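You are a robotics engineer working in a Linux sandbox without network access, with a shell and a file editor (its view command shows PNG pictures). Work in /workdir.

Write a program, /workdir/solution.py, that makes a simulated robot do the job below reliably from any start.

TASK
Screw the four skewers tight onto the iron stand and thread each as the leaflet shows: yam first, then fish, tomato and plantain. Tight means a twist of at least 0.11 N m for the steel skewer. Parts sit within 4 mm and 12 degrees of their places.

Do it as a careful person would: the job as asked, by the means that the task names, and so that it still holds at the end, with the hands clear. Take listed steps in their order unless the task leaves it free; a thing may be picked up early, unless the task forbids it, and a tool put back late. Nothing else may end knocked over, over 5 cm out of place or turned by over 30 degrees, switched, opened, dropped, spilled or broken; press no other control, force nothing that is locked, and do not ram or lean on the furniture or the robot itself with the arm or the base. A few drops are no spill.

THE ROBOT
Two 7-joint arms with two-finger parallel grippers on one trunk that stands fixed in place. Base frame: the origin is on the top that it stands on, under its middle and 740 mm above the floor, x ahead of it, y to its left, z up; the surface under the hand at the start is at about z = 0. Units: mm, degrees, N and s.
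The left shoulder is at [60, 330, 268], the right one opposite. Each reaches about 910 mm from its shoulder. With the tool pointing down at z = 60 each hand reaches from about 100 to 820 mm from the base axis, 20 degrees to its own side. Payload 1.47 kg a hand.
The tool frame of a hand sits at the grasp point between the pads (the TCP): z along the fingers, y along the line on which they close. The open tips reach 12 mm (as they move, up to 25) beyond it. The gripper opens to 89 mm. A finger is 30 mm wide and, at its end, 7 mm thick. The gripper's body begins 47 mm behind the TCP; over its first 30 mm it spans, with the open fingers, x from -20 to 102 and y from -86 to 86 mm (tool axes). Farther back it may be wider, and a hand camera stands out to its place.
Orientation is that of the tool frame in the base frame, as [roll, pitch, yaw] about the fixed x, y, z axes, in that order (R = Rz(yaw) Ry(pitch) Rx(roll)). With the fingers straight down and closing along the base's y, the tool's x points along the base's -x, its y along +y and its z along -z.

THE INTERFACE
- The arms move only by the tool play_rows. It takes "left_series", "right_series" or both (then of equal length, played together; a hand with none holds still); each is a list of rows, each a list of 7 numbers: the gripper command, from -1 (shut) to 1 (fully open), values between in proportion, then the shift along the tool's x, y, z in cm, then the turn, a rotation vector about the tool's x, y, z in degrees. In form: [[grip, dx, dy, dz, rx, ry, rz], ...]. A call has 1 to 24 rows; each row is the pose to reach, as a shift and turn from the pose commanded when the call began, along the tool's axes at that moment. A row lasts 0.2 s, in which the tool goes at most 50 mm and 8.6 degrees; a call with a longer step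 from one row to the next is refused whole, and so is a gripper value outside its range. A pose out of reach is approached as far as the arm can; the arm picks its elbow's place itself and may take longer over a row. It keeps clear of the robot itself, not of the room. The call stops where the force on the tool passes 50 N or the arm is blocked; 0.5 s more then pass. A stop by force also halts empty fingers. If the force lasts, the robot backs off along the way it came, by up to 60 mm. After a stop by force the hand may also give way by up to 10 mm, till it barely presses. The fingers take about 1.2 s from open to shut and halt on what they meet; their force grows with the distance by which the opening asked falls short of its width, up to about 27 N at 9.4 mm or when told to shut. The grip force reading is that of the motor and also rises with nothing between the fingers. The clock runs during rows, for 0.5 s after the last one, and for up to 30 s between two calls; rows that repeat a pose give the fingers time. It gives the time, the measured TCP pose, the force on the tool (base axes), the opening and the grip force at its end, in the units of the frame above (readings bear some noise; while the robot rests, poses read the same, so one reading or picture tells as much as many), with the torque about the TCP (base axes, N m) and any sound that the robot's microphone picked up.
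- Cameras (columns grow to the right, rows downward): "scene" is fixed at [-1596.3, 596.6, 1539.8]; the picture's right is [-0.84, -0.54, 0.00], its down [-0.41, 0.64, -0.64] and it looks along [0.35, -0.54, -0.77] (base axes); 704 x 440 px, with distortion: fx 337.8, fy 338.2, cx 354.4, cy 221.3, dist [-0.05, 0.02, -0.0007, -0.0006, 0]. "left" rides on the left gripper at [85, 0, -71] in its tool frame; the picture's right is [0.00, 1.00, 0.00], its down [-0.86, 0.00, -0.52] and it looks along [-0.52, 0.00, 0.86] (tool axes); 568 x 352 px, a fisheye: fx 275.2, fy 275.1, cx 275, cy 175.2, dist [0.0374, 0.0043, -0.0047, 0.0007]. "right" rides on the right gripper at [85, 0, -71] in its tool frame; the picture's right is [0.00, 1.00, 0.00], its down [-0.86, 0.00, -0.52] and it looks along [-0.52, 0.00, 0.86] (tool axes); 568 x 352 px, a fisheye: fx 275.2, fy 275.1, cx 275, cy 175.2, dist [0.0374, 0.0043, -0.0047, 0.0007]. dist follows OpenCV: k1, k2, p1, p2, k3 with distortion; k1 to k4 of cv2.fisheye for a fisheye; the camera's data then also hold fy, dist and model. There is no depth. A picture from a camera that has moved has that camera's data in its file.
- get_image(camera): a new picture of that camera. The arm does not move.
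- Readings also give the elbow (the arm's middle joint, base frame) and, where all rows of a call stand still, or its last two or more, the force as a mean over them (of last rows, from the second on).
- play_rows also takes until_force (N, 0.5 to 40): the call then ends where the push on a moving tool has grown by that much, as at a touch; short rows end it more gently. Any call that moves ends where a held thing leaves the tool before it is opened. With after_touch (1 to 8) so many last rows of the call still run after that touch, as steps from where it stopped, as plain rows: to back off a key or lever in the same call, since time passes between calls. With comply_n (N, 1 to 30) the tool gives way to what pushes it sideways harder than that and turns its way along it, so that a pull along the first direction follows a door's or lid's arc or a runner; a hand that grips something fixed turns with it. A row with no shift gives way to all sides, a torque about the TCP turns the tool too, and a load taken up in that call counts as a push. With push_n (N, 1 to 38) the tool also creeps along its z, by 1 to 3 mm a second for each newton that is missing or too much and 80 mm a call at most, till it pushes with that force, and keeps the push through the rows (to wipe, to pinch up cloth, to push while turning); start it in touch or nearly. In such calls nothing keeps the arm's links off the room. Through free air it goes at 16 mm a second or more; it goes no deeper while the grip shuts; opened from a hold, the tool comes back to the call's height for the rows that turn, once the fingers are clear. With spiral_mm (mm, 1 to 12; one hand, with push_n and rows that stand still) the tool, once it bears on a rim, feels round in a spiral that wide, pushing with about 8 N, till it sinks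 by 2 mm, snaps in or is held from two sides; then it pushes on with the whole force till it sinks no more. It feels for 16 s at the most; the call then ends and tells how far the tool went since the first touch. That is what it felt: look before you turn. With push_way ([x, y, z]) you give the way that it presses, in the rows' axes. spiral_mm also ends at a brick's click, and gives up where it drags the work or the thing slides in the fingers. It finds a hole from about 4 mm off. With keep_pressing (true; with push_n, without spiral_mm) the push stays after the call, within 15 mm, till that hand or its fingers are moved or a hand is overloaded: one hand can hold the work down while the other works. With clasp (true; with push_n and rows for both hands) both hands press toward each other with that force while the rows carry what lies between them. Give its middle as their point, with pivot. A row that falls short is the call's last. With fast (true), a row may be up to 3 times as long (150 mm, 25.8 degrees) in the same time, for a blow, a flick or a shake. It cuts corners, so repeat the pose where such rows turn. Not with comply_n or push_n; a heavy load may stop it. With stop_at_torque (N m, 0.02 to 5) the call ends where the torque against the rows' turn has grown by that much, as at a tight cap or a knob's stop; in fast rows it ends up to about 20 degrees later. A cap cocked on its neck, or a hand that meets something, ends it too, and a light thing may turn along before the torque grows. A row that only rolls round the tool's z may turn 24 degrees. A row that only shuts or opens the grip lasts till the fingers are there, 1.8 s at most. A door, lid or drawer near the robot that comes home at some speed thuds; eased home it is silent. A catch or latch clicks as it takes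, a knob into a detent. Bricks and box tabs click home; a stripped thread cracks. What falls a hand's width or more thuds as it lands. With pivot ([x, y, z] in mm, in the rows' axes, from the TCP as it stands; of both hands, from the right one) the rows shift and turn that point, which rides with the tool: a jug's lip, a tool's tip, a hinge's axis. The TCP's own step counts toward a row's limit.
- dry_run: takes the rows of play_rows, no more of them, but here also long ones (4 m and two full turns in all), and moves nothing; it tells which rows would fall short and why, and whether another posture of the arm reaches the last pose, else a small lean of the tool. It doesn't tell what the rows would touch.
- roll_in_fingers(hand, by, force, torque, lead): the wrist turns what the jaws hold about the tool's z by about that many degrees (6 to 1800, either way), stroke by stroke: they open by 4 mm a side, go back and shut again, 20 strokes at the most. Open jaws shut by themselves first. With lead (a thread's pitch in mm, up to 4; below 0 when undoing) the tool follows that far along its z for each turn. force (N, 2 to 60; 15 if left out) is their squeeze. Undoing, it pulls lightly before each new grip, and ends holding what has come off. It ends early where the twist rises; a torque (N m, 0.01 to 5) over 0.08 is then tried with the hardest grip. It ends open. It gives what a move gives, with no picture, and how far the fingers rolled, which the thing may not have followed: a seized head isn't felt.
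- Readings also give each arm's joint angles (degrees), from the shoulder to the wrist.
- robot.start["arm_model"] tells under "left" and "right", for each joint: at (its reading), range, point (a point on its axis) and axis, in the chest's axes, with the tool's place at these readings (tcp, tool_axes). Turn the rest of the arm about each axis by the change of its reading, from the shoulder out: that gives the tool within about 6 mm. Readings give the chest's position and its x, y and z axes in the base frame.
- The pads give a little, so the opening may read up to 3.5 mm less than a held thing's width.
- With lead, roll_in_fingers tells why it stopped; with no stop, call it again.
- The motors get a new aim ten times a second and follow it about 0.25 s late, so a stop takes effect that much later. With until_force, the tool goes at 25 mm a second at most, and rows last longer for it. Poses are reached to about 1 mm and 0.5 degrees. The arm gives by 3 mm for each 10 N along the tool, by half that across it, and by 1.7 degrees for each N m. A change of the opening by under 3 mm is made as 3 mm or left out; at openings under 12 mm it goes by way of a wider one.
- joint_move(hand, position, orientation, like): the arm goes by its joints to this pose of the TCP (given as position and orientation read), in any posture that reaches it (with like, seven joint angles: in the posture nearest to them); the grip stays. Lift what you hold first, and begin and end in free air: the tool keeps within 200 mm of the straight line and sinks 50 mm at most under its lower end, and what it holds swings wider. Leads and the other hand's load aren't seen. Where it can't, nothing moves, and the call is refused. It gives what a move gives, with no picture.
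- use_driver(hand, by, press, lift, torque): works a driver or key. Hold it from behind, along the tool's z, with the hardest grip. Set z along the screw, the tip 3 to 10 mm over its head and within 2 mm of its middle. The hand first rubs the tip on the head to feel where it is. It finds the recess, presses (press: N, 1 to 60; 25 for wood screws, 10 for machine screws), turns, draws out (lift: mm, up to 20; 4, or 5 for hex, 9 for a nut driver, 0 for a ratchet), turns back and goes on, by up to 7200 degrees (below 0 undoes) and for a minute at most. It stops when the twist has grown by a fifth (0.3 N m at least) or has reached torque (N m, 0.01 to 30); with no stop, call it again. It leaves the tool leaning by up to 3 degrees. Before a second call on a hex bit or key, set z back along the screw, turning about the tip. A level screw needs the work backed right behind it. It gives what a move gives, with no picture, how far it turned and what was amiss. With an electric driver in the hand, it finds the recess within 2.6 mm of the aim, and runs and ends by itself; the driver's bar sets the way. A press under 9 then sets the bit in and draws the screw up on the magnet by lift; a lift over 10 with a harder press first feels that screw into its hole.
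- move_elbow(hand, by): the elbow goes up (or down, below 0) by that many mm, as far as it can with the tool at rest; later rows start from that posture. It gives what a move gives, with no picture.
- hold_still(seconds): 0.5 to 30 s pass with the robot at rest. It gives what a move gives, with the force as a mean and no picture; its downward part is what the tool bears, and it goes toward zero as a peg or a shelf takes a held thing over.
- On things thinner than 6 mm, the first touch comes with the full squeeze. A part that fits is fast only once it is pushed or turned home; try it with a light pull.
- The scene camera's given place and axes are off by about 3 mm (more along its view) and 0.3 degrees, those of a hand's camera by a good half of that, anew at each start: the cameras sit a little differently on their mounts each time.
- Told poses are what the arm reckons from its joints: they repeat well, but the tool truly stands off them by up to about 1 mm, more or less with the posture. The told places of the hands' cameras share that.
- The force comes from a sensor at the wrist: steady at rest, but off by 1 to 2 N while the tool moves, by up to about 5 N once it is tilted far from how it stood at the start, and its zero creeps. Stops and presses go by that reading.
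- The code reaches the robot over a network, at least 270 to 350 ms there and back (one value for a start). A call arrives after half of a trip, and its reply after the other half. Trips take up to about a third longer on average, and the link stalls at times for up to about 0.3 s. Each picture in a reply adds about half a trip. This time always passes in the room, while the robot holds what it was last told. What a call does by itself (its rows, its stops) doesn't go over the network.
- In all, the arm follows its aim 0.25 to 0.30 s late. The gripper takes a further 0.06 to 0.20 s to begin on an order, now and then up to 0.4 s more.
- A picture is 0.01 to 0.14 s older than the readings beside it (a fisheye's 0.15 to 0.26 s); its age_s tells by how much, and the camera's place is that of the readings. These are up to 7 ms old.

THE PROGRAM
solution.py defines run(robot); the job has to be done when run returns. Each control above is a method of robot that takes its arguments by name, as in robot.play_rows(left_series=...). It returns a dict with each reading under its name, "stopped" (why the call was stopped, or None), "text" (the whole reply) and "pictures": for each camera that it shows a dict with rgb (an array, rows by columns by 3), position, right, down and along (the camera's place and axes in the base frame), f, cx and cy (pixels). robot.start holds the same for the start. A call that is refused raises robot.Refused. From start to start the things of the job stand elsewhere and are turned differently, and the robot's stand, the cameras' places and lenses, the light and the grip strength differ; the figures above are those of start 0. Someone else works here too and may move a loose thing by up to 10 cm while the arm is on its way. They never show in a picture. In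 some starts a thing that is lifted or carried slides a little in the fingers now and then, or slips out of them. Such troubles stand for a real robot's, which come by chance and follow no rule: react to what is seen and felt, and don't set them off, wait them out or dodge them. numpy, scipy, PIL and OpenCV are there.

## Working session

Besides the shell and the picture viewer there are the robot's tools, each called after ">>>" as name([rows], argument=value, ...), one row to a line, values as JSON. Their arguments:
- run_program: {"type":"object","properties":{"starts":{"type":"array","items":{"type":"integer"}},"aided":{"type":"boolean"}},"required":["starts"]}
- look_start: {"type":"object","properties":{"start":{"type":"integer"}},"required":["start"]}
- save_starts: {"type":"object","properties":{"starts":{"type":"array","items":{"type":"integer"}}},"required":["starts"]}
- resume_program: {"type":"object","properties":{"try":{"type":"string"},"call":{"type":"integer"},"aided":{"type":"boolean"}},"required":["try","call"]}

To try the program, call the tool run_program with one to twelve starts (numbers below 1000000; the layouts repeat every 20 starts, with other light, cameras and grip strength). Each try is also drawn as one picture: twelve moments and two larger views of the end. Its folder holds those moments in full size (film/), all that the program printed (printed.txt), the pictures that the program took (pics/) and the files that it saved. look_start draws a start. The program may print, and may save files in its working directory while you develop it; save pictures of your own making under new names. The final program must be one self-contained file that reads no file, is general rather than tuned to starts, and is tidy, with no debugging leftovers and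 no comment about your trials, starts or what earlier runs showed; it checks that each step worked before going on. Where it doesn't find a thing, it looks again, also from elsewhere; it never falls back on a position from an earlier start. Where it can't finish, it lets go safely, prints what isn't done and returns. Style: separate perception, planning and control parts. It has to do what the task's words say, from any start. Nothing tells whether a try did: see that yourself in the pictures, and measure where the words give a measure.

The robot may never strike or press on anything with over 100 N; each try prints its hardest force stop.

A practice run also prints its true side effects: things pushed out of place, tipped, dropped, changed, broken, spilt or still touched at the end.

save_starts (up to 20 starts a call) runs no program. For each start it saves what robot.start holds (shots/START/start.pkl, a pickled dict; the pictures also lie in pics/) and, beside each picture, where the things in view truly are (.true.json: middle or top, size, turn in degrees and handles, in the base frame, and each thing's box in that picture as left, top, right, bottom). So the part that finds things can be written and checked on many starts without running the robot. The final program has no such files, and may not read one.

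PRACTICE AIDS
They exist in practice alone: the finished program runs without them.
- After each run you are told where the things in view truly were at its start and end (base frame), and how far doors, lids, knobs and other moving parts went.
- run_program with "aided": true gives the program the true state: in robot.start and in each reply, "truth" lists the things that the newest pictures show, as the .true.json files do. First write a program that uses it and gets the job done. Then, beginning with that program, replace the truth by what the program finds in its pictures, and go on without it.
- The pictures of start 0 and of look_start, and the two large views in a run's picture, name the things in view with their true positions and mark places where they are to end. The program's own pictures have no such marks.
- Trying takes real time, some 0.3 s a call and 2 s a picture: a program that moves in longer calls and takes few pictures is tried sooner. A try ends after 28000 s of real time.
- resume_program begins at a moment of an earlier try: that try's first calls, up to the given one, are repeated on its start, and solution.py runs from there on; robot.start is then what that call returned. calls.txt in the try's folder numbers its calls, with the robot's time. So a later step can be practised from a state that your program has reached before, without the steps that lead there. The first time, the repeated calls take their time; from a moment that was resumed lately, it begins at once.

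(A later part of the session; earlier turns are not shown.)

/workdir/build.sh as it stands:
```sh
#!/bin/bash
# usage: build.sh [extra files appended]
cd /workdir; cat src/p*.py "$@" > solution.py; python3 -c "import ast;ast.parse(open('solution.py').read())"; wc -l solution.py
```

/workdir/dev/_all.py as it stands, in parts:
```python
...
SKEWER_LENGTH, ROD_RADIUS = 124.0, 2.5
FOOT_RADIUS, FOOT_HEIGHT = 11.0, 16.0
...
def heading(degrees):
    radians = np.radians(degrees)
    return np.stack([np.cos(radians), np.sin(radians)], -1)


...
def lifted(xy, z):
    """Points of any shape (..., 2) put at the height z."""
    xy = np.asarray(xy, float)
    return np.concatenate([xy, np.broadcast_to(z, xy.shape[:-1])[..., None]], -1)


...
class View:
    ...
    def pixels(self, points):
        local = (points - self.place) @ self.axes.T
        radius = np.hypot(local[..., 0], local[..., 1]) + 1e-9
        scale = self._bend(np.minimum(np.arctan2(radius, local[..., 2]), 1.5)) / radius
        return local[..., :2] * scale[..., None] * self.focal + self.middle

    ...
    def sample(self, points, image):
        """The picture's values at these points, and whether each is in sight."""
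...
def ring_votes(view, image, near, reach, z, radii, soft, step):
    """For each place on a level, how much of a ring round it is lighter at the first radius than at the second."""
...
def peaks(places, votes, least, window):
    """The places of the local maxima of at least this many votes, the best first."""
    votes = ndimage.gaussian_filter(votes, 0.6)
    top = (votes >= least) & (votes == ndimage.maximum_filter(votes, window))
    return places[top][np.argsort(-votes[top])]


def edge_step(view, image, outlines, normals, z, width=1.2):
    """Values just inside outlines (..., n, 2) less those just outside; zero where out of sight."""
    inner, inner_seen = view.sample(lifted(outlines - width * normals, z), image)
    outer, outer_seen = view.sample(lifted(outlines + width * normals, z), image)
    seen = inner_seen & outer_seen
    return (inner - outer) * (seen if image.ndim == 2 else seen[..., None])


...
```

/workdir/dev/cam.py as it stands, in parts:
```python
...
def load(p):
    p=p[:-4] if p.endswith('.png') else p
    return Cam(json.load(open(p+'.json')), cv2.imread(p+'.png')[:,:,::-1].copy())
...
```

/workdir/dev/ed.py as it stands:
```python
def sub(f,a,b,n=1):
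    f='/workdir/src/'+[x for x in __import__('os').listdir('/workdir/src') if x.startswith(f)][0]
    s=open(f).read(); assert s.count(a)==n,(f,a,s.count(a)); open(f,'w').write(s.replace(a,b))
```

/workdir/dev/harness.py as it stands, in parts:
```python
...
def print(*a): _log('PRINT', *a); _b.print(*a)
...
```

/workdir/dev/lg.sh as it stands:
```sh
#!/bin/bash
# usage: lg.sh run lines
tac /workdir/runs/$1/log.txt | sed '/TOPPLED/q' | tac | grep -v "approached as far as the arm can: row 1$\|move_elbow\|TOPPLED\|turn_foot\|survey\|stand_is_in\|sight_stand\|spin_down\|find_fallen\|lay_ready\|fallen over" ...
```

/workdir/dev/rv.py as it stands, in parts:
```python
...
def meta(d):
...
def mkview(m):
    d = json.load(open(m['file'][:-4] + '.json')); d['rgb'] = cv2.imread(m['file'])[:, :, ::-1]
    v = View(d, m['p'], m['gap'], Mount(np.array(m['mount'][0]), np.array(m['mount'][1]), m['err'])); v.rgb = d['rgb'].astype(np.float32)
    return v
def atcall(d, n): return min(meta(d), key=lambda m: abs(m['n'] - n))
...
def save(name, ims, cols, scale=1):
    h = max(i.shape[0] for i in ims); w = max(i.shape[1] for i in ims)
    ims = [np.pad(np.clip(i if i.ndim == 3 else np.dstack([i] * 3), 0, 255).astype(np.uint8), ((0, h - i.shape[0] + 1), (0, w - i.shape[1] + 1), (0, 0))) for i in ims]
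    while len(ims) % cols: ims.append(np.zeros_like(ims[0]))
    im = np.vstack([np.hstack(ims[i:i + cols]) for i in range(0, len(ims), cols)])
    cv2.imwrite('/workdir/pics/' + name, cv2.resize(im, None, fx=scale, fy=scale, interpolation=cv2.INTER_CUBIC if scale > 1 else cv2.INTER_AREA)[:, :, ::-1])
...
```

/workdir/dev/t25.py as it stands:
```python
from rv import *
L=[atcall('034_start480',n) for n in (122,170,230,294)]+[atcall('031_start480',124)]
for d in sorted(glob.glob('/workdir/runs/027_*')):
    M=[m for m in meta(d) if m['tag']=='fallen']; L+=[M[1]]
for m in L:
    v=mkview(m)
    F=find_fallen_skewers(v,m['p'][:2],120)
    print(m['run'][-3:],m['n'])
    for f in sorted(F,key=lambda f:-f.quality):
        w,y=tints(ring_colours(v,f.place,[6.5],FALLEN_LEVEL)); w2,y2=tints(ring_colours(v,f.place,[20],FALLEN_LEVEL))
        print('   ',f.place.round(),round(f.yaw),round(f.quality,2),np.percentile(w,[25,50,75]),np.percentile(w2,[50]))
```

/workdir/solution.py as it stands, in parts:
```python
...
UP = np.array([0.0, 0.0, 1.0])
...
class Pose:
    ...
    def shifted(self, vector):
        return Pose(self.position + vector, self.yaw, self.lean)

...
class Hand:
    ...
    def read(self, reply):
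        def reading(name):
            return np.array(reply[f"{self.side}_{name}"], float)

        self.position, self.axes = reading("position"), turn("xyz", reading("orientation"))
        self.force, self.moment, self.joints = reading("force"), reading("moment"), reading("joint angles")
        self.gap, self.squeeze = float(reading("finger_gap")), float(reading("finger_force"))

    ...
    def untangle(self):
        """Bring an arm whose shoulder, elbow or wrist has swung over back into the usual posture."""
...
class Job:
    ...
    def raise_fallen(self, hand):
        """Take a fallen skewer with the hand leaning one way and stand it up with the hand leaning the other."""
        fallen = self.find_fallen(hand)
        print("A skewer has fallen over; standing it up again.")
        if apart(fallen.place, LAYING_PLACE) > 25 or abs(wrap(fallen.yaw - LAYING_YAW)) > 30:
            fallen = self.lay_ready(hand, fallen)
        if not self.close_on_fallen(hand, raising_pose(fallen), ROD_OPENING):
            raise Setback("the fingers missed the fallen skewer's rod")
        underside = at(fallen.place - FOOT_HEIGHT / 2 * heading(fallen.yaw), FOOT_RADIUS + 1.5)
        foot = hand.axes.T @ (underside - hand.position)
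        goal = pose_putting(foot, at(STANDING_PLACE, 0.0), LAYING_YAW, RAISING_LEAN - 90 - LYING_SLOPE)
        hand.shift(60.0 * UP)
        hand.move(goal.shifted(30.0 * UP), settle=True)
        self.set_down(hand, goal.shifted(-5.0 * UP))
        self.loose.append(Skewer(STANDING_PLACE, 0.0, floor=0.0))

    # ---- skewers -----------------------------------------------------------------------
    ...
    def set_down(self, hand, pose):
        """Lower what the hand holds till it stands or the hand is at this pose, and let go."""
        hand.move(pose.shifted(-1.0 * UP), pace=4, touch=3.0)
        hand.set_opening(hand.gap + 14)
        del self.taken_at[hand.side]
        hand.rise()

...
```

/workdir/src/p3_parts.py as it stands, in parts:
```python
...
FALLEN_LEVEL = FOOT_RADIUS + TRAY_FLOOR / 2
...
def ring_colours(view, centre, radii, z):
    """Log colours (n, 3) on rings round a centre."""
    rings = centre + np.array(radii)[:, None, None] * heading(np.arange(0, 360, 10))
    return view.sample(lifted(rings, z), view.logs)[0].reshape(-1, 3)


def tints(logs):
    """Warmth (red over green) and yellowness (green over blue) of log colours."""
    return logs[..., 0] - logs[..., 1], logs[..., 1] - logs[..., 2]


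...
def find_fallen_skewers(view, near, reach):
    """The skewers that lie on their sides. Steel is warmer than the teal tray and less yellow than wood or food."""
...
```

```bash
cd /workdir && dev/lg.sh 035_start480 60; echo; dev/lg.sh 035_start483 60; grep -h "find_fallen\|survey" runs/035_start48*/log.txt | cut -c1-60 | tail -5; python3 - <<'EOF'
import json
for r in ('035_start480','035_start483'):
    M=json.load(open('/workdir/runs/%s/meta.json'%r)); print([(m['n'],m['tag'][:8]) for m in M[-8:]])
EOF
```

```text
 253.0 #122 sight_fallen (left, fallen@[340.7 119. ]/267 q0.96) -> fallen@[340.4 124. ]/269 q0.66 
 264.6 #128 close_on_fallen (left, Pose([340.5 128.   27. ] 89 0), 34.00) -> True pos [340.5 127.9  29.5] F [-0.3  0.6 -0.5] gap 21.6 sq 27.8 q [ 28   2   8 155  -1  24 -55]
 281.3 #135 set_down (left, Pose([522.  256.5  27. ] 300 0)) -> None pos [521.9 256.7 192.3] F [-0.4  0.7 -1. ] gap 35.7 sq 0.1 q [ -1   2  10 121   0  57 129]
 284.4 #138 sight_fallen (left, fallen@[520. 260.]/120 q0.00) -> fallen@[519.2 264.4]/121 q0.86 
 300.2 #144 close_on_fallen (left, Pose([490.  313.9  27.6] 121 50), 28.00) -> True pos [490.6 314.   28.6] F [-0.3  0.6 -0.4] gap 4.8 sq 26.3 q [  86  -62 -116  147  -27    9
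 310.9 #149 set_down (left, Pose([481.8 315.9  58.4] 120 -46)) -> None pos [481.4 316.3 191.9] F [-0.3  1.1 -0.7] gap 18.9 sq 0.0 q [ 154  -29 -126  102  -43  105  -21]
 315.9 #153 confirm (left, sk@[471.3 334.7] q0.74) -> True 
 325.4 #159 grip_rod (left, sk@[471.3 334.7] q0.74) -> [ 0.2  0.  91. ] pos [471.7 334.7  91. ] F [-0.3  0.8 -0.5] gap 4.8 sq 25.8 q [ 132   -3 -132  140   -4   38  -88]
 342.1 #166 feel_down (left, [ 0.2  0.  91. ], [ 212.3 -196.2]) -> 18.70 pos [ 212.  -196.7  109.7] F [-0.3  0.9  0. ] gap 4.8 sq 27.0 q [126  41 -63 105  42  61 -43]
 435.2 #212 tighten (left, 2) -> 0.20 
 472.5 #235 PRINT A part is no longer where it was seen; looking for it again.
 478.5 #240 confirm (left, sk@[323.3  77.6] q0.83) -> False 
 545.5 #267 sight_fallen (left, fallen@[320.5 168.6]/228 q0.96) -> None 
 550.9 #271 sight_fallen (left, fallen@[319.4  75. ]/12 q0.94) -> fallen@[327.6  75.3]/13 q0.63 
 562.4 #277 close_on_fallen (left, Pose([323.7  74.4  27. ] 13 0), 34.00) -> True pos [324.   75.   29.4] F [-0.7  1.5 -0.5] gap 21.6 sq 27.9 q [  46    5   -2  150    0   25 
 575.8 #283 set_down (left, Pose([522.  256.5  27. ] 120 0)) -> None pos [522.  256.8 192.1] F [-0.3  0.5 -0.3] gap 36.0 sq 0.0 q [ 22   2 -13 121   0  57 -51]
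 582.7 #286 sight_fallen (left, fallen@[520. 260.]/120 q0.00) -> fallen@[520.8 253.2]/119 q0.98 
 598.0 #292 close_on_fallen (left, Pose([493.3 303.7  27.6] 119 50), 28.00) -> True pos [493.5 303.7  28.8] F [-0.2  0.2 -0.6] gap 4.8 sq 26.2 q [  85  -69 -116  144  -48   14
 609.0 #297 set_down (left, Pose([481.4 315.6  58.6] 120 -46)) -> None pos [480.6 316.3 191.8] F [ 0.1  0.6 -0.8] gap 18.9 sq 0.0 q [ 151  -31 -122  102  -45  106  -20]
 614.2 #301 confirm (left, sk@[470.6 335.2] q0.76) -> True 
 623.9 #307 grip_rod (left, sk@[470.6 335.2] q0.76) -> [ 0.3  0.  91. ] pos [470.4 335.4  91. ] F [-0.1  0.4 -0.4] gap 4.8 sq 26.0 q [ 136   -2 -137  140   -3   38  -89]
 638.7 #314 feel_down (left, [ 0.3  0.  91. ], [ 289.1 -188.2]) -> 21.00 pos [ 289.4 -188.7  112. ] F [ 0.3  0.  -0.2] gap 4.8 sq 26.1 q [109  38 -52 101  34  59 -46]
 734.4 #360 tighten (left, 3) -> 0.27 
 807.8 #394 sight_fallen (left, fallen@[324.8 170.9]/227 q0.96) -> None 
 812.7 #398 sight_fallen (left, fallen@[358.1  39.6]/23 q0.92) -> fallen@[364.9  42.9]/23 q0.83 
 822.7 #403 close_on_fallen (left, Pose([361.2  41.3  27. ] 23 0), 34.00) -> True pos [361.3  41.9  38.3] F [-0.3  0.7 -0.8] gap 21.9 sq 27.8 q [  78   13  -33  140   14   30 
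 835.7 #409 set_down (left, Pose([522.  256.5  27. ] 120 0)) -> None pos [521.5 256.9 191.6] F [-0.3  0.9 -1.1] gap 36.0 sq 0.0 q [ 57   3 -48 121   2  57 -52]
 842.6 #412 sight_fallen (left, fallen@[520. 260.]/120 q0.00) -> fallen@[521.6 254.9]/118 q0.96 
 858.2 #418 close_on_fallen (left, Pose([494.2 305.5  27.6] 118 50), 28.00) -> True pos [494.5 305.8  28.6] F [-0.1  0.9 -0.9] gap 4.8 sq 26.4 q [  80  -82 -114  141  -66   25
 869.1 #423 set_down (left, Pose([481.5 315.9  58.8] 120 -46)) -> None pos [481.4 316.5 192.9] F [-0.1  1.1 -0.8] gap 18.9 sq 0.0 q [ 147  -36 -114  101  -48  111  -17]
 874.3 #427 confirm (left, sk@[470.2 335.3] q0.73) -> True 
 883.9 #433 grip_rod (left, sk@[470.2 335.3] q0.73) -> [ 0.3  0.  90.8] pos [470.3 335.8  90.8] F [-0.3  1.  -0.9] gap 4.8 sq 26.2 q [ 136   -2 -137  140   -3   38  -89]
 901.7 #442 feel_down (left, [ 0.3  0.  90.8], [ 203.7 -118.7]) -> 19.00 pos [ 203.4 -118.7  109.8] F [-0.2  0.8 -1.1] gap 4.8 sq 26.0 q [144  38 -79 123  46  58 -50]
 992.3 #487 tighten (left, 1) -> 0.29 
1067.1 #520 sight_fallen (left, fallen@[320.6 168. ]/228 q0.95) -> None 
1071.7 #524 sight_fallen (left, fallen@[274.4 119.3]/48 q0.61) -> None 
1076.0 #528 sight_fallen (left, fallen@[291.4 141.9]/231 q0.54) -> None 
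1082.0 #532 sight_fallen (left, fallen@[305.2 -11.3]/172 q0.48) -> None 
1082.0 #532 PRINT Setback: no loose skewer is in sight with room for the fingers round it.
1169.4 #576 sight_fallen (left, fallen@[324.9 171. ]/227 q0.97) -> None 
1174.0 #580 sight_fallen (left, fallen@[291.3 140.5]/231 q0.65) -> None 
1178.4 #584 sight_fallen (left, fallen@[274.7 120.4]/47 q0.58) -> None 
1178.4 #584 PRINT Setback: no loose skewer is in sight with room for the fingers round it.
1261.0 #628 sight_fallen (left, fallen@[320.2 168.2]/228 q0.96) -> None 
1265.3 #632 sight_fallen (left, fallen@[294.8 146.3]/231 q0.67) -> None 
1269.6 #636 sight_fallen (left, fallen@[274.8 119. ]/47 q0.60) -> None 
1275.3 #640 sight_fallen (left, fallen@[252.5 231.9]/359 q0.46) -> None 
1275.3 #640 PRINT Setback: no loose skewer is in sight with room for the fingers round it.
1284.4 #645 PRINT [0.0, 0.28636741887247347, 0.20419587130344646, 0.2725111288980706]
1284.4 #645 END cpu 142

 267.4 #123 sight_fallen (left, fallen@[410.2  21.6]/240 q0.90) -> fallen@[412.3  24.5]/239 q0.83 
 279.0 #129 close_on_fallen (left, Pose([414.4  27.9  27. ] 59 0), 34.00) -> True pos [413.6  27.7  38.9] F [-0.5  0.3  1.5] gap 21.8 sq 27.6 q [ 31  18   9 130  -5  33 -76]
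 297.1 #136 set_down (left, Pose([522.  256.5  27. ] 300 0)) -> None pos [521.5 256.3 192.5] F [-0.4 -0.6  0.2] gap 35.7 sq 0.1 q [ 12   2  -3 121   0  57 129]
 300.3 #139 sight_fallen (left, fallen@[520. 260.]/120 q0.00) -> fallen@[516.4 262. ]/119 q0.97 
 316.6 #145 close_on_fallen (left, Pose([488.1 312.1  27.6] 119 50), 28.00) -> True pos [488.  312.   28.8] F [ 0.  -0.3  1.3] gap 4.8 sq 26.6 q [  85  -65 -116  146  -38   12
 328.0 #150 set_down (left, Pose([480.8 315.4  58.7] 120 -46)) -> None pos [480.2 315.8 192.8] F [-0.5 -0.1  0.2] gap 18.7 sq 0.0 q [ 152  -29 -124  102  -44  106  -21]
 333.4 #154 confirm (left, sk@[469.  334.9] q0.86) -> True 
 343.5 #160 grip_rod (left, sk@[469.  334.9] q0.86) -> [-0.1 -0.  90.9] pos [468.7 334.5  90.9] F [-0.2 -0.3  0.4] gap 4.8 sq 26.7 q [ 140   -2 -140  140   -2   38  -89]
 362.3 #169 feel_down (left, [-0.1 -0.  90.9], [ 262.3 -158.8]) -> 19.10 pos [ 262.4 -159.1  110. ] F [-0.5  0.1  0.7] gap 4.8 sq 26.6 q [122  36 -62 110  38  58 -48]
 466.1 #217 tighten (left, 2) -> 0.26 
 543.9 #251 sight_fallen (left, fallen@[378.6 170.7]/270 q0.88) -> None 
 550.0 #255 sight_fallen (left, fallen@[359.3 132.5]/205 q0.88) -> fallen@[364.3 134.2]/204 q0.75 
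 558.5 #259 close_on_fallen (left, Pose([367.9 135.8  27. ] 24 0), 34.00) -> False pos [366.9 136.2  46.1] F [-0.2 -0.5  0.4] gap 34.3 sq 0.1 q [  58    1  -25  151    1   28 
 567.9 #264 close_on_fallen (left, Pose([376.1 139.5  27. ] 24 0), 30.00) -> False pos [376.  139.6  50.2] F [-0.2 -0.1  1.6] gap 30.3 sq 0.0 q [  55    2  -24  150    1   29 
 569.0 #265 PRINT Setback: the fingers find no hold on the fallen skewer.
 659.6 #308 sight_fallen (left, fallen@[353.9 131. ]/207 q0.90) -> fallen@[365.2 134.5]/203 q0.75 
 671.0 #314 close_on_fallen (left, Pose([368.9 136.1  27. ] 23 0), 34.00) -> True pos [368.7 136.1  39. ] F [ 0.  -1.   1.2] gap 22.1 sq 27.7 q [  60    3  -27  151    3   27 
 689.7 #321 set_down (left, Pose([522.  256.5  27. ] 300 0)) -> None pos [521.2 256.9 191.9] F [-0.2 -0.8  0.6] gap 36.4 sq 0.1 q [ 27   2 -18 121   0  57 129]
 692.9 #324 sight_fallen (left, fallen@[520. 260.]/120 q0.00) -> fallen@[515.5 263.8]/120 q0.93 
 709.5 #330 close_on_fallen (left, Pose([487.  313.7  27.6] 120 50), 28.00) -> True pos [486.5 313.4  28.5] F [ 0.  -0.7  2. ] gap 4.8 sq 26.2 q [  82  -70 -116  145  -51   15
 721.0 #335 set_down (left, Pose([480.7 315.5  58.7] 120 -46)) -> None pos [480.3 315.8 192.8] F [-0.4 -0.5  0.6] gap 18.7 sq 0.0 q [ 151  -31 -121  102  -45  107  -20]
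 726.6 #339 confirm (left, sk@[469.2 334.5] q0.87) -> True 
 741.1 #348 grip_rod (left, sk@[469.2 334.5] q0.87) -> [ 0.5  0.  90.9] pos [469.5 334.8  90.9] F [-0.1 -0.7  0.8] gap 4.8 sq 26.1 q [ 138   -2 -139  140   -3   38  -89]
 760.1 #357 feel_down (left, [ 0.5  0.  90.9], [ 340. -160.]) -> 19.10 pos [ 340.1 -160.2  110. ] F [-0.2 -0.7  0.9] gap 4.8 sq 26.4 q [106  40 -56 101  38  60 -54]
 864.8 #405 tighten (left, 3) -> 0.22 
 935.1 #437 sight_fallen (left, fallen@[378.2 168.3]/265 q0.91) -> None 
 941.2 #441 sight_fallen (left, fallen@[412.2  78.5]/19 q0.63) -> fallen@[414.  77.]/19 q0.81 
 951.6 #446 close_on_fallen (left, Pose([410.2  75.6  27. ] 19 0), 34.00) -> True pos [409.3  76.2  38.6] F [-0.4 -0.3  0.2] gap 21.8 sq 28.0 q [  70   15  -33  137   16   31 
 965.0 #452 set_down (left, Pose([522.  256.5  27. ] 120 0)) -> None pos [521.2 257.1 192.4] F [-0.1 -0.3  0.4] gap 36.0 sq 0.1 q [ 54   2 -45 121   2  57 -53]
 972.1 #455 sight_fallen (left, fallen@[520. 260.]/120 q0.00) -> fallen@[519.7 255.1]/120 q0.97 
 988.1 #461 close_on_fallen (left, Pose([490.9 304.9  27.6] 120 50), 28.00) -> True pos [490.7 305.2  28.6] F [-0.1 -0.2  1.7] gap 4.8 sq 26.1 q [  80  -79 -115  143  -67   21
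 999.6 #466 set_down (left, Pose([481.1 315.7  59.1] 120 -46)) -> None pos [480.8 316.3 192.6] F [-0.9  0.3  0.3] gap 18.7 sq 0.0 q [ 147  -35 -115  101  -48  110  -17]
1005.0 #470 confirm (left, sk@[470.  335.5] q0.87) -> True 
1015.0 #476 grip_rod (left, sk@[470.  335.5] q0.87) -> [ 0.7 -0.  90.6] pos [469.6 336.   90.6] F [ 0.  -0.3  0.4] gap 4.8 sq 26.1 q [ 135   -3 -136  140   -3   38  -89]
1031.8 #484 feel_down (left, [ 0.7 -0.  90.6], [263.7 -80.8]) -> 19.20 pos [263.8 -80.2 109.8] F [-0.9  0.1  0.9] gap 4.8 sq 26.2 q [136  29 -76 127  37  52 -53]
1134.8 #532 tighten (left, 1) -> 0.26 
1213.1 #567 sight_fallen (left, fallen@[379.8 169.1]/264 q0.90) -> None 
1213.1 #567 PRINT Setback: no loose skewer is in sight with room for the fingers round it.
1297.8 #610 sight_fallen (left, fallen@[378.8 168.3]/265 q0.92) -> None 
1297.8 #610 PRINT Setback: no loose skewer is in sight with room for the fingers round it.
1383.8 #654 sight_fallen (left, fallen@[378.7 168.9]/265 q0.91) -> None 
1388.2 #658 sight_fallen (left, fallen@[385.6 183.9]/260 q0.59) -> None 
1388.2 #658 PRINT Setback: no loose skewer is in sight with room for the fingers round it.
1396.3 #663 PRINT [0.0, 0.2553012161800047, 0.25834648375666364, 0.22479785567631277]
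1396.3 #663 END cpu 146
1238.9 #583 survey (left) -> None 16: (fish@[ 251.6 -303. ]/
1259.6 #597 survey (left) -> None 16: (fish@[ 251.6 -303. ]/
1313.7 #621 survey (right) -> None 16: (fish@[ 251.4 -303.2]
1323.3 #626 survey (left) -> None 16: (fish@[ 251.4 -303.2]/
1345.4 #641 survey (left) -> None 16: (fish@[ 251.4 -303.2]/
[(619, 'find_fal'), (621, 'find_fal'), (623, 'find_fal'), (625, 'find_fal'), (628, 'sight_fa'), (632, 'sight_fa'), (636, 'sight_fa'), (640, 'sight_fa')]
[(641, 'survey_v'), (643, 'find_fal'), (645, 'find_fal'), (647, 'find_fal'), (649, 'find_fal'), (651, 'find_fal'), (654, 'sight_fa'), (658, 'sight_fa')]
```

```bash
cd /workdir/dev && cat > t24.py <<'EOF'
from rv import *
ims=[]
for r,n in [('035_start480',x) for x in (122,271,520,576)]+[('035_start483',x) for x in (251,255,441,610)]:
    m=atcall(r,n); v=mkview(m)
    im=cv2.imread(m['file'])[:,:,::-1].copy()
    F=find_fallen_skewers(v,m['p'][:2],60)
    print(n,[(f.place,round(f.yaw),round(f.quality,2)) for f in F])
    g=np.subtract(*tints(v.logs)); im2=np.dstack([np.clip(200+400*g,0,255)]*3)
    for f in F:
        a,b=v.pixels(lifted(np.array([f.place,f.place+85*heading(f.yaw)]),13.)).astype(int)
        c=(255,0,255) if f.quality>0.55 else (0,0,255)
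        cv2.line(im,a,b,c,1); cv2.circle(im,a,2,c,-1); cv2.putText(im,'%d'%(100*f.quality),a+[14,-4],0,0.45,c,1)
    ims+=[im[:200,190:360],im2[:200,190:360]]
save('a.png',ims,8,1.3)
EOF
python3 t24.py
```

```text
122 [(array([340.46, 124.1 ]), 269, 0.66), (array([328.6 , 177.86]), 227, 0.76), (array([321.5 ,  77.14]), 11, 0.56), (array([299.07, 146.24]), 228, 0.55), (array([272.82, 119.3 ]), 46, 0.62), (array([385.27,  91.37]), 192, 0.45)]
271 [(array([327.64,  75.4 ]), 13, 0.63), (array([364.88,  43.01]), 23, 0.89), (array([272.46, 116.5 ]), 46, 0.61)]
520 [(array([330.03, 175.13]), 225, 0.5)]
576 [(array([331.93, 170.43]), 220, 0.5)]
251 [(array([362.37, 133.57]), 203, 0.59)]
255 [(array([382.37, 174.48]), 267, 0.83), (array([414.65,  76.94]), 18, 0.89), (array([364.57, 134.33]), 205, 0.75), (array([343.53, 122.44]), 202, 0.5)]
441 [(array([413.71,  76.87]), 19, 0.81)]
610 [(array([386.5, 174.4]), 258, 0.46)]
```

View /workdir/pics/a.png

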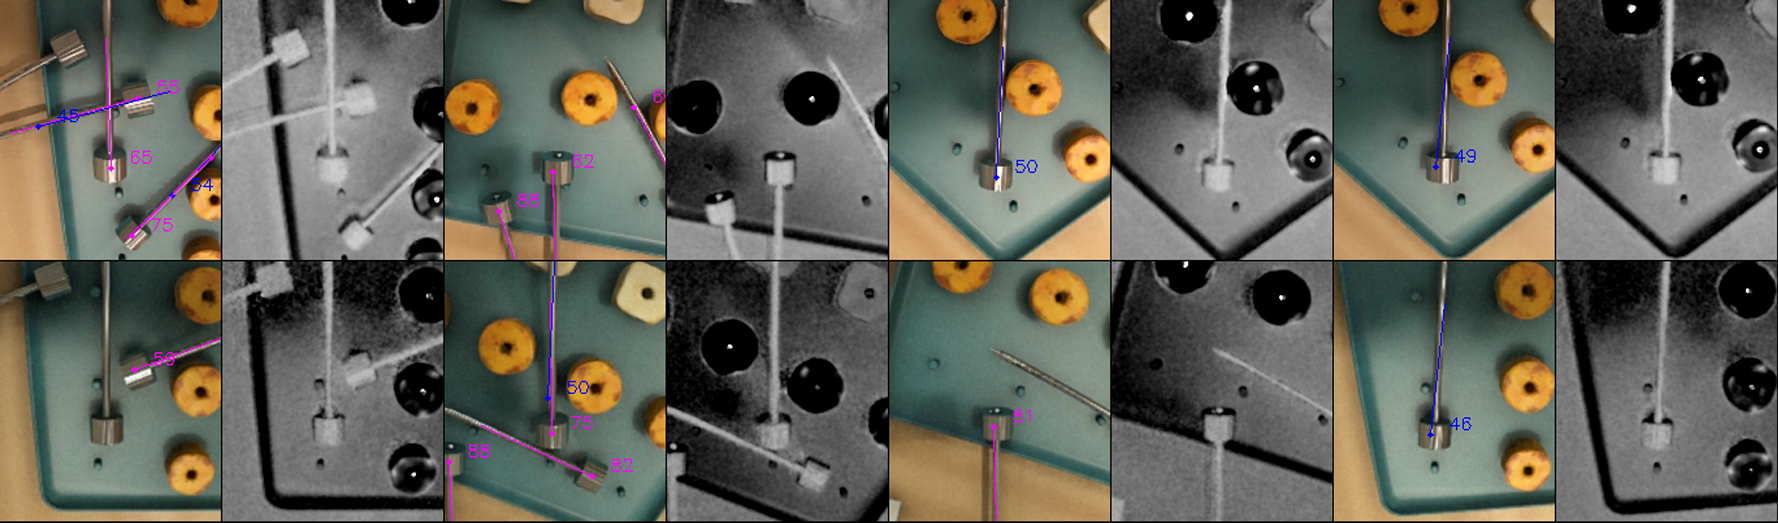

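```bash
cd /workdir/dev && cat > t26.py <<'EOF'
from rv import *
for r,n,p in [('035_start480',520,(330,175,228)),('035_start483',251,(384,174,267)),('035_start483',610,(384,174,265))]:
    m=atcall(r,n); view=mkview(m); steel=np.subtract(*tints(view.logs))
    def parts(poses):
        feet, along, across = poses[:, None, :2], heading(poses[:, 2:]), heading(poses[:, 2:] + 90)
        def edge(lengths, offsets, outward, runs, soft):
            outline = feet + np.reshape(lengths, (-1, 1)) * along + np.reshape(offsets, (-1, 1)) * across
            step = edge_step(view, steel, outline, outward, FALLEN_LEVEL, 2.0)
            return np.tanh(step.reshape(len(poses), runs, -1).mean(2) / soft)
        rod = np.minimum(*(edge(np.linspace(13, 85, 30), s * ROD_RADIUS, s * across, 5, 0.06) for s in (1, -1)))
        sides = np.minimum(*(edge(np.linspace(-6, 6, 7), s * FOOT_RADIUS, s * across, 1, 0.08) for s in (1, -1)))
        ends = sum(edge(s * FOOT_HEIGHT / 2, [-9, -8, -7, 7, 8, 9], s * along, 1, 0.12) for s in (1, -1))
        foot = 0.5 * sides[:, 0] + 0.25 * ends[:, 0]
        return 0.3 * (rod.mean(1) + foot) + 0.4 * np.minimum(rod.mean(1), foot),rod,sides,ends
    g=np.stack(np.meshgrid(np.arange(-8,8.1,1),np.arange(-8,8.1,1),np.arange(-6,6.1,1)),-1).reshape(-1,3)+p
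    s,rod,sides,ends=parts(g); i=s.argmax(); print(g[i],s[i],rod[i],sides[i],ends[i], np.percentile(tints(ring_colours(view,g[i,:2],[6.5],FALLEN_LEVEL))[0],[25,50]))
    places, votes = ring_votes(view, steel, m['p'][:2], 30, FALLEN_LEVEL, (5.0, 17.0), 0.08, 1.5); print(peaks(places,votes,0.3,13),votes.max())
    print(view.sample(lifted(g[i,:2]+np.arange(-16,17,2)[:,None]*heading(g[i,2]+90),13.),steel)[0])
    print(view.sample(lifted(g[i,:2]+25*heading(g[i,2])+np.arange(-8,9,1)[:,None]*heading(g[i,2]+90),13.),steel)[0])
EOF
python3 t26.py
```

```text
[330. 175. 225.] 0.49804473 [0.94 0.95 0.99 1.   1.  ] [-0.01] [1.2] [0.1  0.14]
[[332.3 174.6]
 [293.3 140.1]
 [312.8 153.6]
 [291.8 197.1]] 0.9973263442516327
[-0.12 -0.12 -0.12 -0.12 -0.08 -0.02 -0.   -0.02  0.   -0.01 -0.   -0.03 -0.06 -0.2  -0.18 -0.14 -0.15]
[-0.14 -0.13 -0.13 -0.13 -0.12 -0.1  -0.07 -0.03 -0.01 -0.04 -0.1  -0.13 -0.1  -0.09 -0.1  -0.11 -0.13]
[377. 174. 273.] 0.38676572 [-0.12 -0.19  0.87  0.98  1.  ] [0.14] [1.05] [0.05 0.05]
[[380.  178.4]
 [360.5 142.4]
 [407.  169.4]] 0.9664673432707787
[-0.21 -0.2  -0.19 -0.21 -0.19 -0.22 -0.19 -0.1  -0.08 -0.07 -0.07 -0.08 -0.13 -0.13 -0.18 -0.26 -0.19]
[-0.17 -0.17 -0.17 -0.17 -0.18 -0.19 -0.18 -0.18 -0.19 -0.16 -0.12 -0.14 -0.21 -0.19 -0.17 -0.19 -0.21]
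[384. 176. 261.] 0.4827184 [0.99 0.93 0.93 0.98 1.  ] [0.02] [1.07] [0.05 0.06]
[[382.5 174.8]
 [378.  149.3]
 [406.5 164.3]
 [403.5 153.8]
 [349.5 140.3]] 0.9576332891980807
[-0.19 -0.21 -0.19 -0.21 -0.12 -0.11 -0.06 -0.06 -0.11 -0.08 -0.14 -0.15 -0.17 -0.18 -0.17 -0.19 -0.19]
[-0.22 -0.21 -0.21 -0.21 -0.2  -0.19 -0.18 -0.12 -0.1  -0.14 -0.15 -0.13 -0.15 -0.18 -0.21 -0.22 -0.22]
```

```bash
cd /workdir/dev && cat > /tmp/e.py <<'EOF'
from ed import sub
sub('p3','''        def edge(lengths, offsets, outward, runs, soft):
            outline = feet + np.reshape(lengths, (-1, 1)) * along + np.reshape(offsets, (-1, 1)) * across
            step = edge_step(view, steel, outline, outward, FALLEN_LEVEL, 2.0)
            return np.tanh(step.reshape(len(poses), runs, -1).mean(2) / soft)

        rod = np.minimum(*(edge(np.linspace(13, 85, 30), s * ROD_RADIUS, s * across, 5, 0.06) for s in (1, -1)))
        sides = np.minimum(*(edge(np.linspace(-6, 6, 7), s * FOOT_RADIUS, s * across, 1, 0.08) for s in (1, -1)))
        ends = sum(edge(s * FOOT_HEIGHT / 2, [-9, -8, -7, 7, 8, 9], s * along, 1, 0.12) for s in (1, -1))
''','''        def edge(lengths, offsets, outward, runs, soft):
            outline = feet + np.reshape(lengths, (-1, 1)) * along + np.reshape(offsets, (-1, 1)) * across
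            step = edge_step(view, steel, outline, outward, FALLEN_LEVEL, 2.0)
            return np.tanh(step.reshape(len(poses), runs, -1).mean(2) / soft)

        # The foot's flanks mirror the ground, so they are sampled twice as far apart as the other edges.
        rod = np.minimum(*(edge(np.linspace(13, 85, 30), s * ROD_RADIUS, s * across, 5, 0.06) for s in (1, -1)))
        sides = np.minimum(*(edge(np.linspace(-6, 6, 7), s * 10.0, 2 * s * across, 1, 0.08) for s in (1, -1)))
        ends = sum(edge(s * FOOT_HEIGHT / 2, [-8, -7, -6, 6, 7, 8], s * along, 1, 0.12) for s in (1, -1))
''')
EOF
PYTHONPATH=. python3 /tmp/e.py; python3 t24.py; python3 t25.py | awk '$1!~/^\[/ || $4>0.55 || $5>0.55' | cut -c1-40 | tr '\n' ' ' | sed 's/ 4[89][0-9] [0-9]* /\n&/g' | sed 's/  */ /g'
```

```text
122 [(array([339.54, 124.36]), 270, 0.75), (array([327.94, 177.6 ]), 228, 0.85), (array([321.5 ,  77.94]), 11, 0.7), (array([298.79, 144.75]), 227, 0.53), (array([272.95, 117.97]), 47, 0.66), (array([386.74,  92.3 ]), 193, 0.45), (array([387.17,  58.07]), 19, 0.5)]
271 [(array([327.1 ,  77.66]), 11, 0.92), (array([365.13,  44.07]), 22, 0.9), (array([269.68, 117.3 ]), 44, 0.64)]
520 [(array([329.9 , 175.26]), 226, 0.82), (array([294.2 , 143.79]), 230, 0.57), (array([316.4 , 157.86]), 223, 0.49)]
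576 [(array([330.07, 174.83]), 225, 0.82), (array([271.5, 110.7]), 49, 0.6), (array([316.3 , 157.04]), 222, 0.48)]
251 [(array([380.54, 174.8 ]), 269, 0.69), (array([361.97, 133.83]), 203, 0.77)]
255 [(array([382.64, 174.2 ]), 267, 0.9), (array([414.9 ,  78.14]), 17, 0.88), (array([364.97, 137.4 ]), 208, 0.87), (array([343.  , 123.23]), 203, 0.56)]
441 [(array([412.5,  76.6]), 19, 0.84), (array([435.07,  88.7 ]), 14, 0.56)]
610 [(array([383.97, 174.54]), 261, 0.73)]
480 122 [315. 36.] 258 0.97 [0.14 0.15 0.17 [326. 64.] 255 0.93 [0.14 0.15 0.17 [347. 190.] 246 0.88 [0.12 0.13 0.15 [316. 143.] 204 0.86 [0.11 0.12 0.13 [297. 132.] 203 0.71 [-0.11 -0.08 0 [271. 126.] 209 0.7 [0.11 0.17 0.43] [300. 90.] 64 0.45 [-0.27 -0.21 -0.
 480 170 [361. 176.] 233 0.83 [0.08 0.12 0.16 [314. 142.] 203 0.79 [0.09 0.11 0.14 [263. 125.] 18 0.56 [0.01 0.15 0.36] [347. 158.] 234 0.49 [-0.02 0.02 0
 480 230 [315. 34.] 184 0.98 [0.14 0.15 0.16 [317. 143.] 204 0.94 [0.12 0.13 0.15 [325. 64.] 256 0.92 [0.14 0.15 0.16 [296. 131.] 203 0.66 [-0.13 -0.12 0 [286. 29.] 179 0.61 [0.16 0.35 0.61 [268. 125.] 209 0.6 [-0.05 0.11 0. [276. 27.] 173 0.48 [0.16 0.29 0.46 [198. 218.] 344 0.47 [0.11 0.18 0.2 
 480 294 [315. 39.] 256 0.93 [0.13 0.14 0.16 [326. 68.] 254 0.91 [0.1 0.14 0.15 [298. -15.] 71 0.61 [0.13 0.21 0.3 ] [220. 35.] 1 0.59 [0.1 0.18 0.19] [288. -80.] 78 0.47 [0.17 0.18 0.2 ] [286. -84.] 78 0.46 [0.15 0.17 0.18]
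 480 124 [308. 56.] 180 0.99 [0.12 0.13 0.15 [339. 5.] 190 0.96 [0.12 0.15 0.16 [329. 132.] 191 0.94 [0.1 0.13 0.14 [298. -4.] 0 0.59 [0.1 0.16 0.26] [294. 129.] 193 0.51 [-0.14 -0.09 0 [274. 120.] 187 0.5 [-0.14 0.07 0.
 480 98 [357. 130.] 297 0.84 [0.09 0.11 0.13 [362. 18.] 217 0.83 [0.1 0.11 0.15 [328. 124.] 104 0.65 [0.12 0.13 0.18 [388. 61.] 113 0.46 [0.14 0.18 0.23
 482 127 [413. 85.] 306 0.78 [-0. 0.03 0 [388. 135.] 243 0.69 [0.03 0.06 0.08 [369. 53.] 156 0.55 [0.04 0.05 0.06 [357. 56.] 153 0.46 [-0.01 0.03 0 [437. 46.] 313 0.46 [0.11 0.15 0.18 [391. -46.] 270 0.45 [-0.01 0.02 0
 483 98 [365. 73.] 200 0.78 [0.02 0.03 0.04 [393. 49.] 26 0.74 [0.02 0.03 0.04] [438. 74.] 210 0.49 [0.15 0.18 0.19 [317. 58.] 203 0.46 [-0.14 -0.05 0
 485 127 [380. -4.] 199 0.78 [0.01 0.04 0.08 [380. 26.] 227 0.71 [0.04 0.05 0.09 [280. -42.] 23 0.5 [-0.09 -0.02 0.0 [352. -9.] 225 0.5 [0.01 0.02 0.05]
 493 96 [390. 10.] 103 0.86 [0.05 0.07 0.09 [371. 102.] 282 0.79 [0.04 0.08 0.1 [301. -13.] 17 0.53 [-0.07 -0.02 0. [331. -7.] 20 0.52 [0.07 0.23 0.44] [370. 6.] 193 0.52 [-0.04 -0.02 0 [389. -44.] 261 0.5 [0.09 0.09 0.11] 
```

View /workdir/pics/a.png

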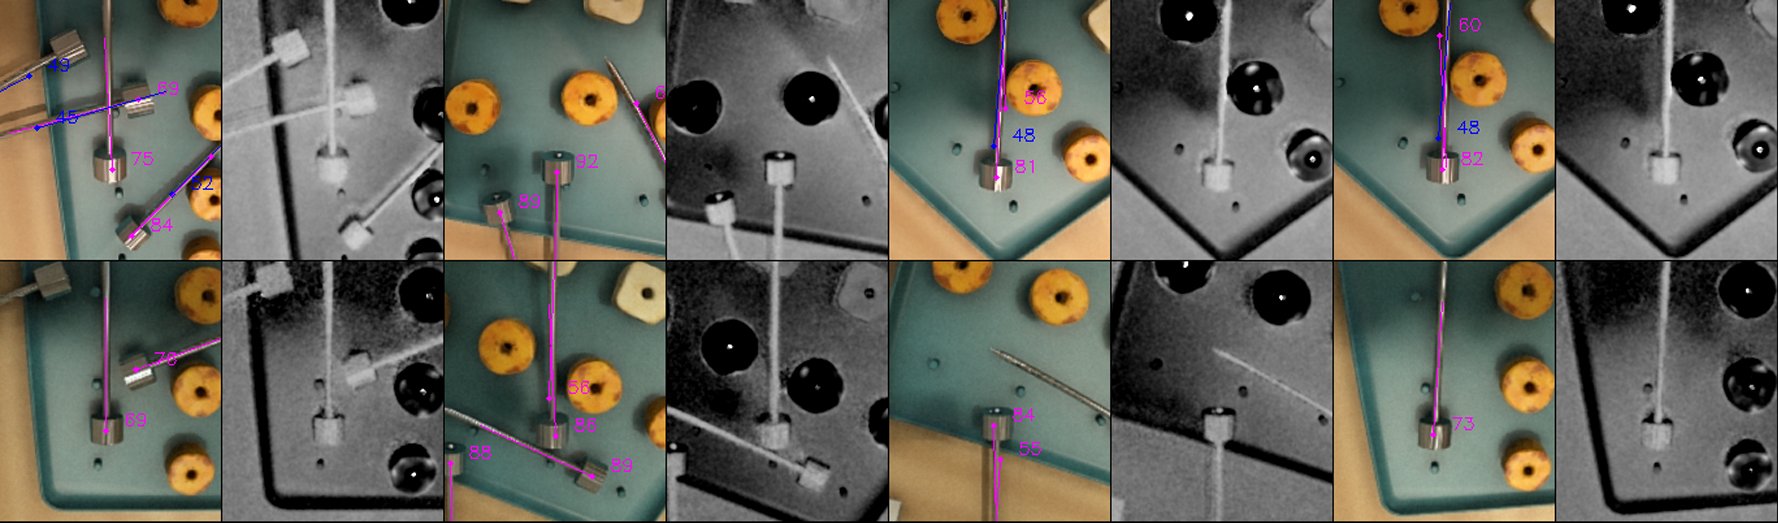

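```bash
cd /workdir/dev && cat > /tmp/e.py <<'EOF'
from ed import sub
sub('p6','''        self.set_down(hand, goal.shifted(-5.0 * UP))
''','''        self.set_down(hand, goal.shifted(-5.0 * UP))
        hand.untangle()
''')
EOF
PYTHONPATH=. python3 /tmp/e.py; cd ..; ./build.sh; awk 'length>120{print FILENAME":"FNR": "length}' src/*.py; python3 - <<'EOF'
import ast,re,collections
s=open('/workdir/solution.py').read()
t=ast.parse(s)
words=collections.Counter(re.findall(r'[A-Za-z_]\w*',s))
names=set()
for n in ast.walk(t):
    if isinstance(n,(ast.FunctionDef,ast.ClassDef)): names.add(n.name)
    if isinstance(n,ast.Name) and isinstance(n.ctx,ast.Store): names.add(n.id)
    if isinstance(n,ast.Attribute) and isinstance(n.ctx,ast.Store): names.add(n.attr)
    if isinstance(n,ast.arg): names.add(n.arg)
    if isinstance(n,ast.alias): names.add(n.asname or n.name)
print([n for n in names if words[n]<2])
for f in ast.walk(t):
    if isinstance(f,ast.FunctionDef):
        st={n.id for n in ast.walk(f) if isinstance(n,ast.Name) and isinstance(n.ctx,ast.Store)}|{a.arg for a in f.args.args}
        ld={n.id for n in ast.walk(f) if isinstance(n,ast.Name) and isinstance(n.ctx,ast.Load)}
        u=st-ld-{'_','self'}
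        if u: print(f.name,u)
EOF
grep -h "heard" runs/0[23]*/log.txt | sed 's/^[ 0-9.#]*//' | cut -c1-100 | sort | uniq -c | sort -rn | head; grep -c heard runs/02[15]*/log.txt | grep -v ":0"
```

```text
1611 solution.py
src/p4_plan.py:131: 121
src/p6_job.py:171: 121
src/p6_job.py:216: 121
src/p6_job.py:298: 122
src/p6_job.py:368: 122
['run']
```

```bash
cd /workdir && grep -rIl -i "thud\|click\|crack\|sound\|microphone" runs --include=*.txt | head; grep -rIh -i "thud\|click\|crack\|sound\|microphone" runs --include=*.txt | cut -c1-160 | sort | uniq -c | sort -rn | head -8; sed -n '131p' src/p4_plan.py; sed -n '171p;216p;298p;368p' src/p6_job.py
```

```text
runs/019_start422/log.txt
runs/014_start203/log.txt
runs/015_start314/log.txt
      3    EXTRA ['heard: thud']
      1  690.9 #367 TEXT heard: thud
      1  669.8 #353 TEXT heard: thud
    return pose_putting(PAD_MIDDLE, at(piece.place, piece.floor + 2 + 9 * np.cos(slope) + 15 * np.sin(slope)), yaw, lean)
            poses = [Pose(at(stand.centre, height + 20 * attempt), share * USUAL_YAW[hand.side]) for share in (0.2, 1.0)]
        return max((fallen for fallen in found if fallen.quality > 0.6), key=lambda fallen: fallen.quality, default=None)
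        centre, quality = fit_disc(view, steel_on_tray(view), skewer.place, skewer.floor + FOOT_HEIGHT, FOOT_RADIUS, 0.25)
            hand.move(pose_putting(PAD_CORNER, hand.aim.point(PAD_CORNER), hand.aim.yaw - step, FOOT_LEAN), turn_pace=2.5)
```

```bash
cd /workdir && for r in 019_start422 015_start314; do grep -B6 -A6 "thud" runs/$r/log.txt | cut -c1-200; echo; done; grep -B3 -A3 thud runs/014_start203/log.txt | cut -c1-200 | head -30
```

```text
 665.1 #350 TEXT left hand out of reach, approached as far as the arm can: row 1 (row 1: joint 6 at its end (1 is at the shoulder); short by 13.0 mm and 0.0 degrees)
 665.1 #350 PRINT Setback: the left hand fell short of its pose.
 666.2 #351 TEXT left hand out of reach, approached as far as the arm can: row 1 (row 1: joint 6 at its end (1 is at the shoulder); short by 10.0 mm and 0.0 degrees)
 666.2 #351 PRINT Setback: the left hand fell short of its pose.
 667.3 #352 TEXT left hand out of reach, approached as far as the arm can: row 1 (row 1: joint 6 at its end (1 is at the shoulder); short by 20.0 mm and 0.0 degrees)
 667.3 #352 PRINT Setback: the left hand fell short of its pose.
 669.8 #353 TEXT heard: thud
 671.7 #355 confirm (left, yam@[259.3  36.1]/0 q1.83) -> True 
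 677.4 #358 grip_piece (left, Grip(yam@[259.3  36.1]/0 q1.83 90 lean 0 open 45)) -> None pos [258.9  36.3  31. ] F [-0.2  0.   0.3] gap 29.6 sq 5.9 q [  82   28  -34  122 -154  -37  120]
 678.6 #360 hole_in_hand (left, yam@[259.3  36.1]/0 q1.83) -> [ 0.2 -0.   5. ] pos [258.8  36.3  31. ] F [-0.1  0.2  0.5] gap 29.6 sq 6.1 q [  82   28  -34  122 -154  -37  120]
 683.4 #362 TEXT left hand out of reach, approached as far as the arm can: row 7 (row 7: joint 6 at its end (1 is at the shoulder); short by 35.0 mm and 1.0 degrees)
 683.4 #362 PRINT Setback: the left hand fell short of its pose.
 684.4 #363 TEXT left hand out of reach, approached as far as the arm can: row 1 (row 1: joint 6 at its end (1 is at the shoulder); short by 19.0 mm and 1.0 degrees)
--
 685.5 #364 TEXT left hand out of reach, approached as far as the arm can: row 1 (row 1: joint 6 at its end (1 is at the shoulder); short by 17.0 mm and 0.0 degrees)
 685.5 #364 PRINT Setback: the left hand fell short of its pose.
 686.8 #365 TEXT left hand out of reach, approached as far as the arm can: row 1 (row 1: joint 6 at its end (1 is at the shoulder); short by 9.0 mm and 1.0 degrees)
 686.8 #365 PRINT Setback: the left hand fell short of its pose.
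 688.0 #366 TEXT left hand out of reach, approached as far as the arm can: row 1 (row 1: joint 6 at its end (1 is at the shoulder); short by 20.0 mm and 1.0 degrees)
 688.0 #366 PRINT Setback: the left hand fell short of its pose.
 690.9 #367 TEXT heard: thud
 692.7 #369 confirm (left, yam@[259.2  93.9]/6 q1.78) -> True 
 700.1 #373 grip_piece (left, Grip(yam@[259.2  93.9]/6 q1.78 96 lean 0 open 45)) -> None pos [258.5  94.   31.9] F [-0.4 -0.2  0.5] gap 30.4 sq 7.4 q [  95   27  -56  134 -141  -37  105]
 701.4 #375 hole_in_hand (left, yam@[259.2  93.9]/6 q1.78) -> [ 0.1 -0.   5.9] pos [258.6  94.   31.9] F [-0.2  0.   0.3] gap 30.4 sq 6.9 q [  95   27  -56  134 -141  -37  105]
 706.4 #378 slide_of_held ([ 0.1 -0.   5.9]) -> (-0.47, 0.99) 
 706.4 #378 stand_is_in_place (left, view) -> True 
 712.7 #380 lower_over_tip (left, [ 0.1  0.  27.9], 100.00) -> True pos [ 265.7 -150.3  100.2] F [-0.2  0.   0.1] gap 30.4 sq 7.1 q [  93   61  -59   70 -130  -75  130]

  tight shut:-0.02[31] 20:0.07[17] open:0.00[17] shut:-0.06[17] 4:0.14[15] 8:0.13[14] 12:0.05[14] open:-0.05[14]
yam 0 570.8
  grip 28 29.9 4.0
STOPPED stopped in row 7 (left hand): the force on the tool changed by as much as was asked; the commanded pose now lies on the row's line, as far along as the tool got
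STOPPED stopped in row 2 (left hand): the force on the tool changed by as much as was asked; the commanded pose now lies on the row's line, as far along as the tool got
  placed [0.6 0.4 0.8] dF [-2.5 -0.4 -0.8] [-3.2  0.7  0.4] True True
   EXTRA ['heard: thud']
yam 1 594.8
  grip 28 29.9 4.1
STOPPED stopped in row 7 (left hand): the force on the tool changed by as much as was asked; the commanded pose now lies on the row's line, as far along as the tool got
STOPPED stopped in row 1 (left hand): the force on the tool changed by as much as was asked; the commanded pose now lies on the row's line, as far along as the tool got
  placed [0.6 0.  0.2] dF [-2.2 -0.3 -1.4] [-2.6 -0.3 -0.1] True True
   EXTRA ['heard: thud']
yam 2 623.4
  grip 28 29.9 4.6
  placed [-0.   0.1 -0.6] dF [ 0.2  0.  -0.2] [ 0.4 -0.5 -0.3] False False
none left yam
fish 0 654.8
  grip 26 28.1 5.2

STOPPED stopped in row 9 (left hand): the force on the tool changed by as much as was asked; the commanded pose now lies on the row's line, as far along as the tool got
  try 0 -3 [ 0.3 -0.4 -0.4] foot [ 0.3 -3.3 29.2] dF [ 0.2 -0.9  0.8] []
NO INSERT
   EXTRA ['heard: thud']
CARRY yam 3.5 ok [([0.0, 1.0, 17.0], 0, 4.6), ([0.0, 0.0, 17.0], 0, 5.0), ([0.0, 1.0, 16.0], 0, 4.8), ([1.0, 0.0, 16.0], 0, 4.7), ([1.0, 1.0, 17.0], 0, 5.0)]
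STOPPED stopped in row 4 (left hand): the force on the tool changed by as much as was asked; the commanded pose now lies on the row's line, as far along as the tool got
CARRY yam 6 lost [([-1.0, -1.0, 36.0], 0, 0.2), ([0.0, -0.0, 180.0], 0, 0.1)]
```

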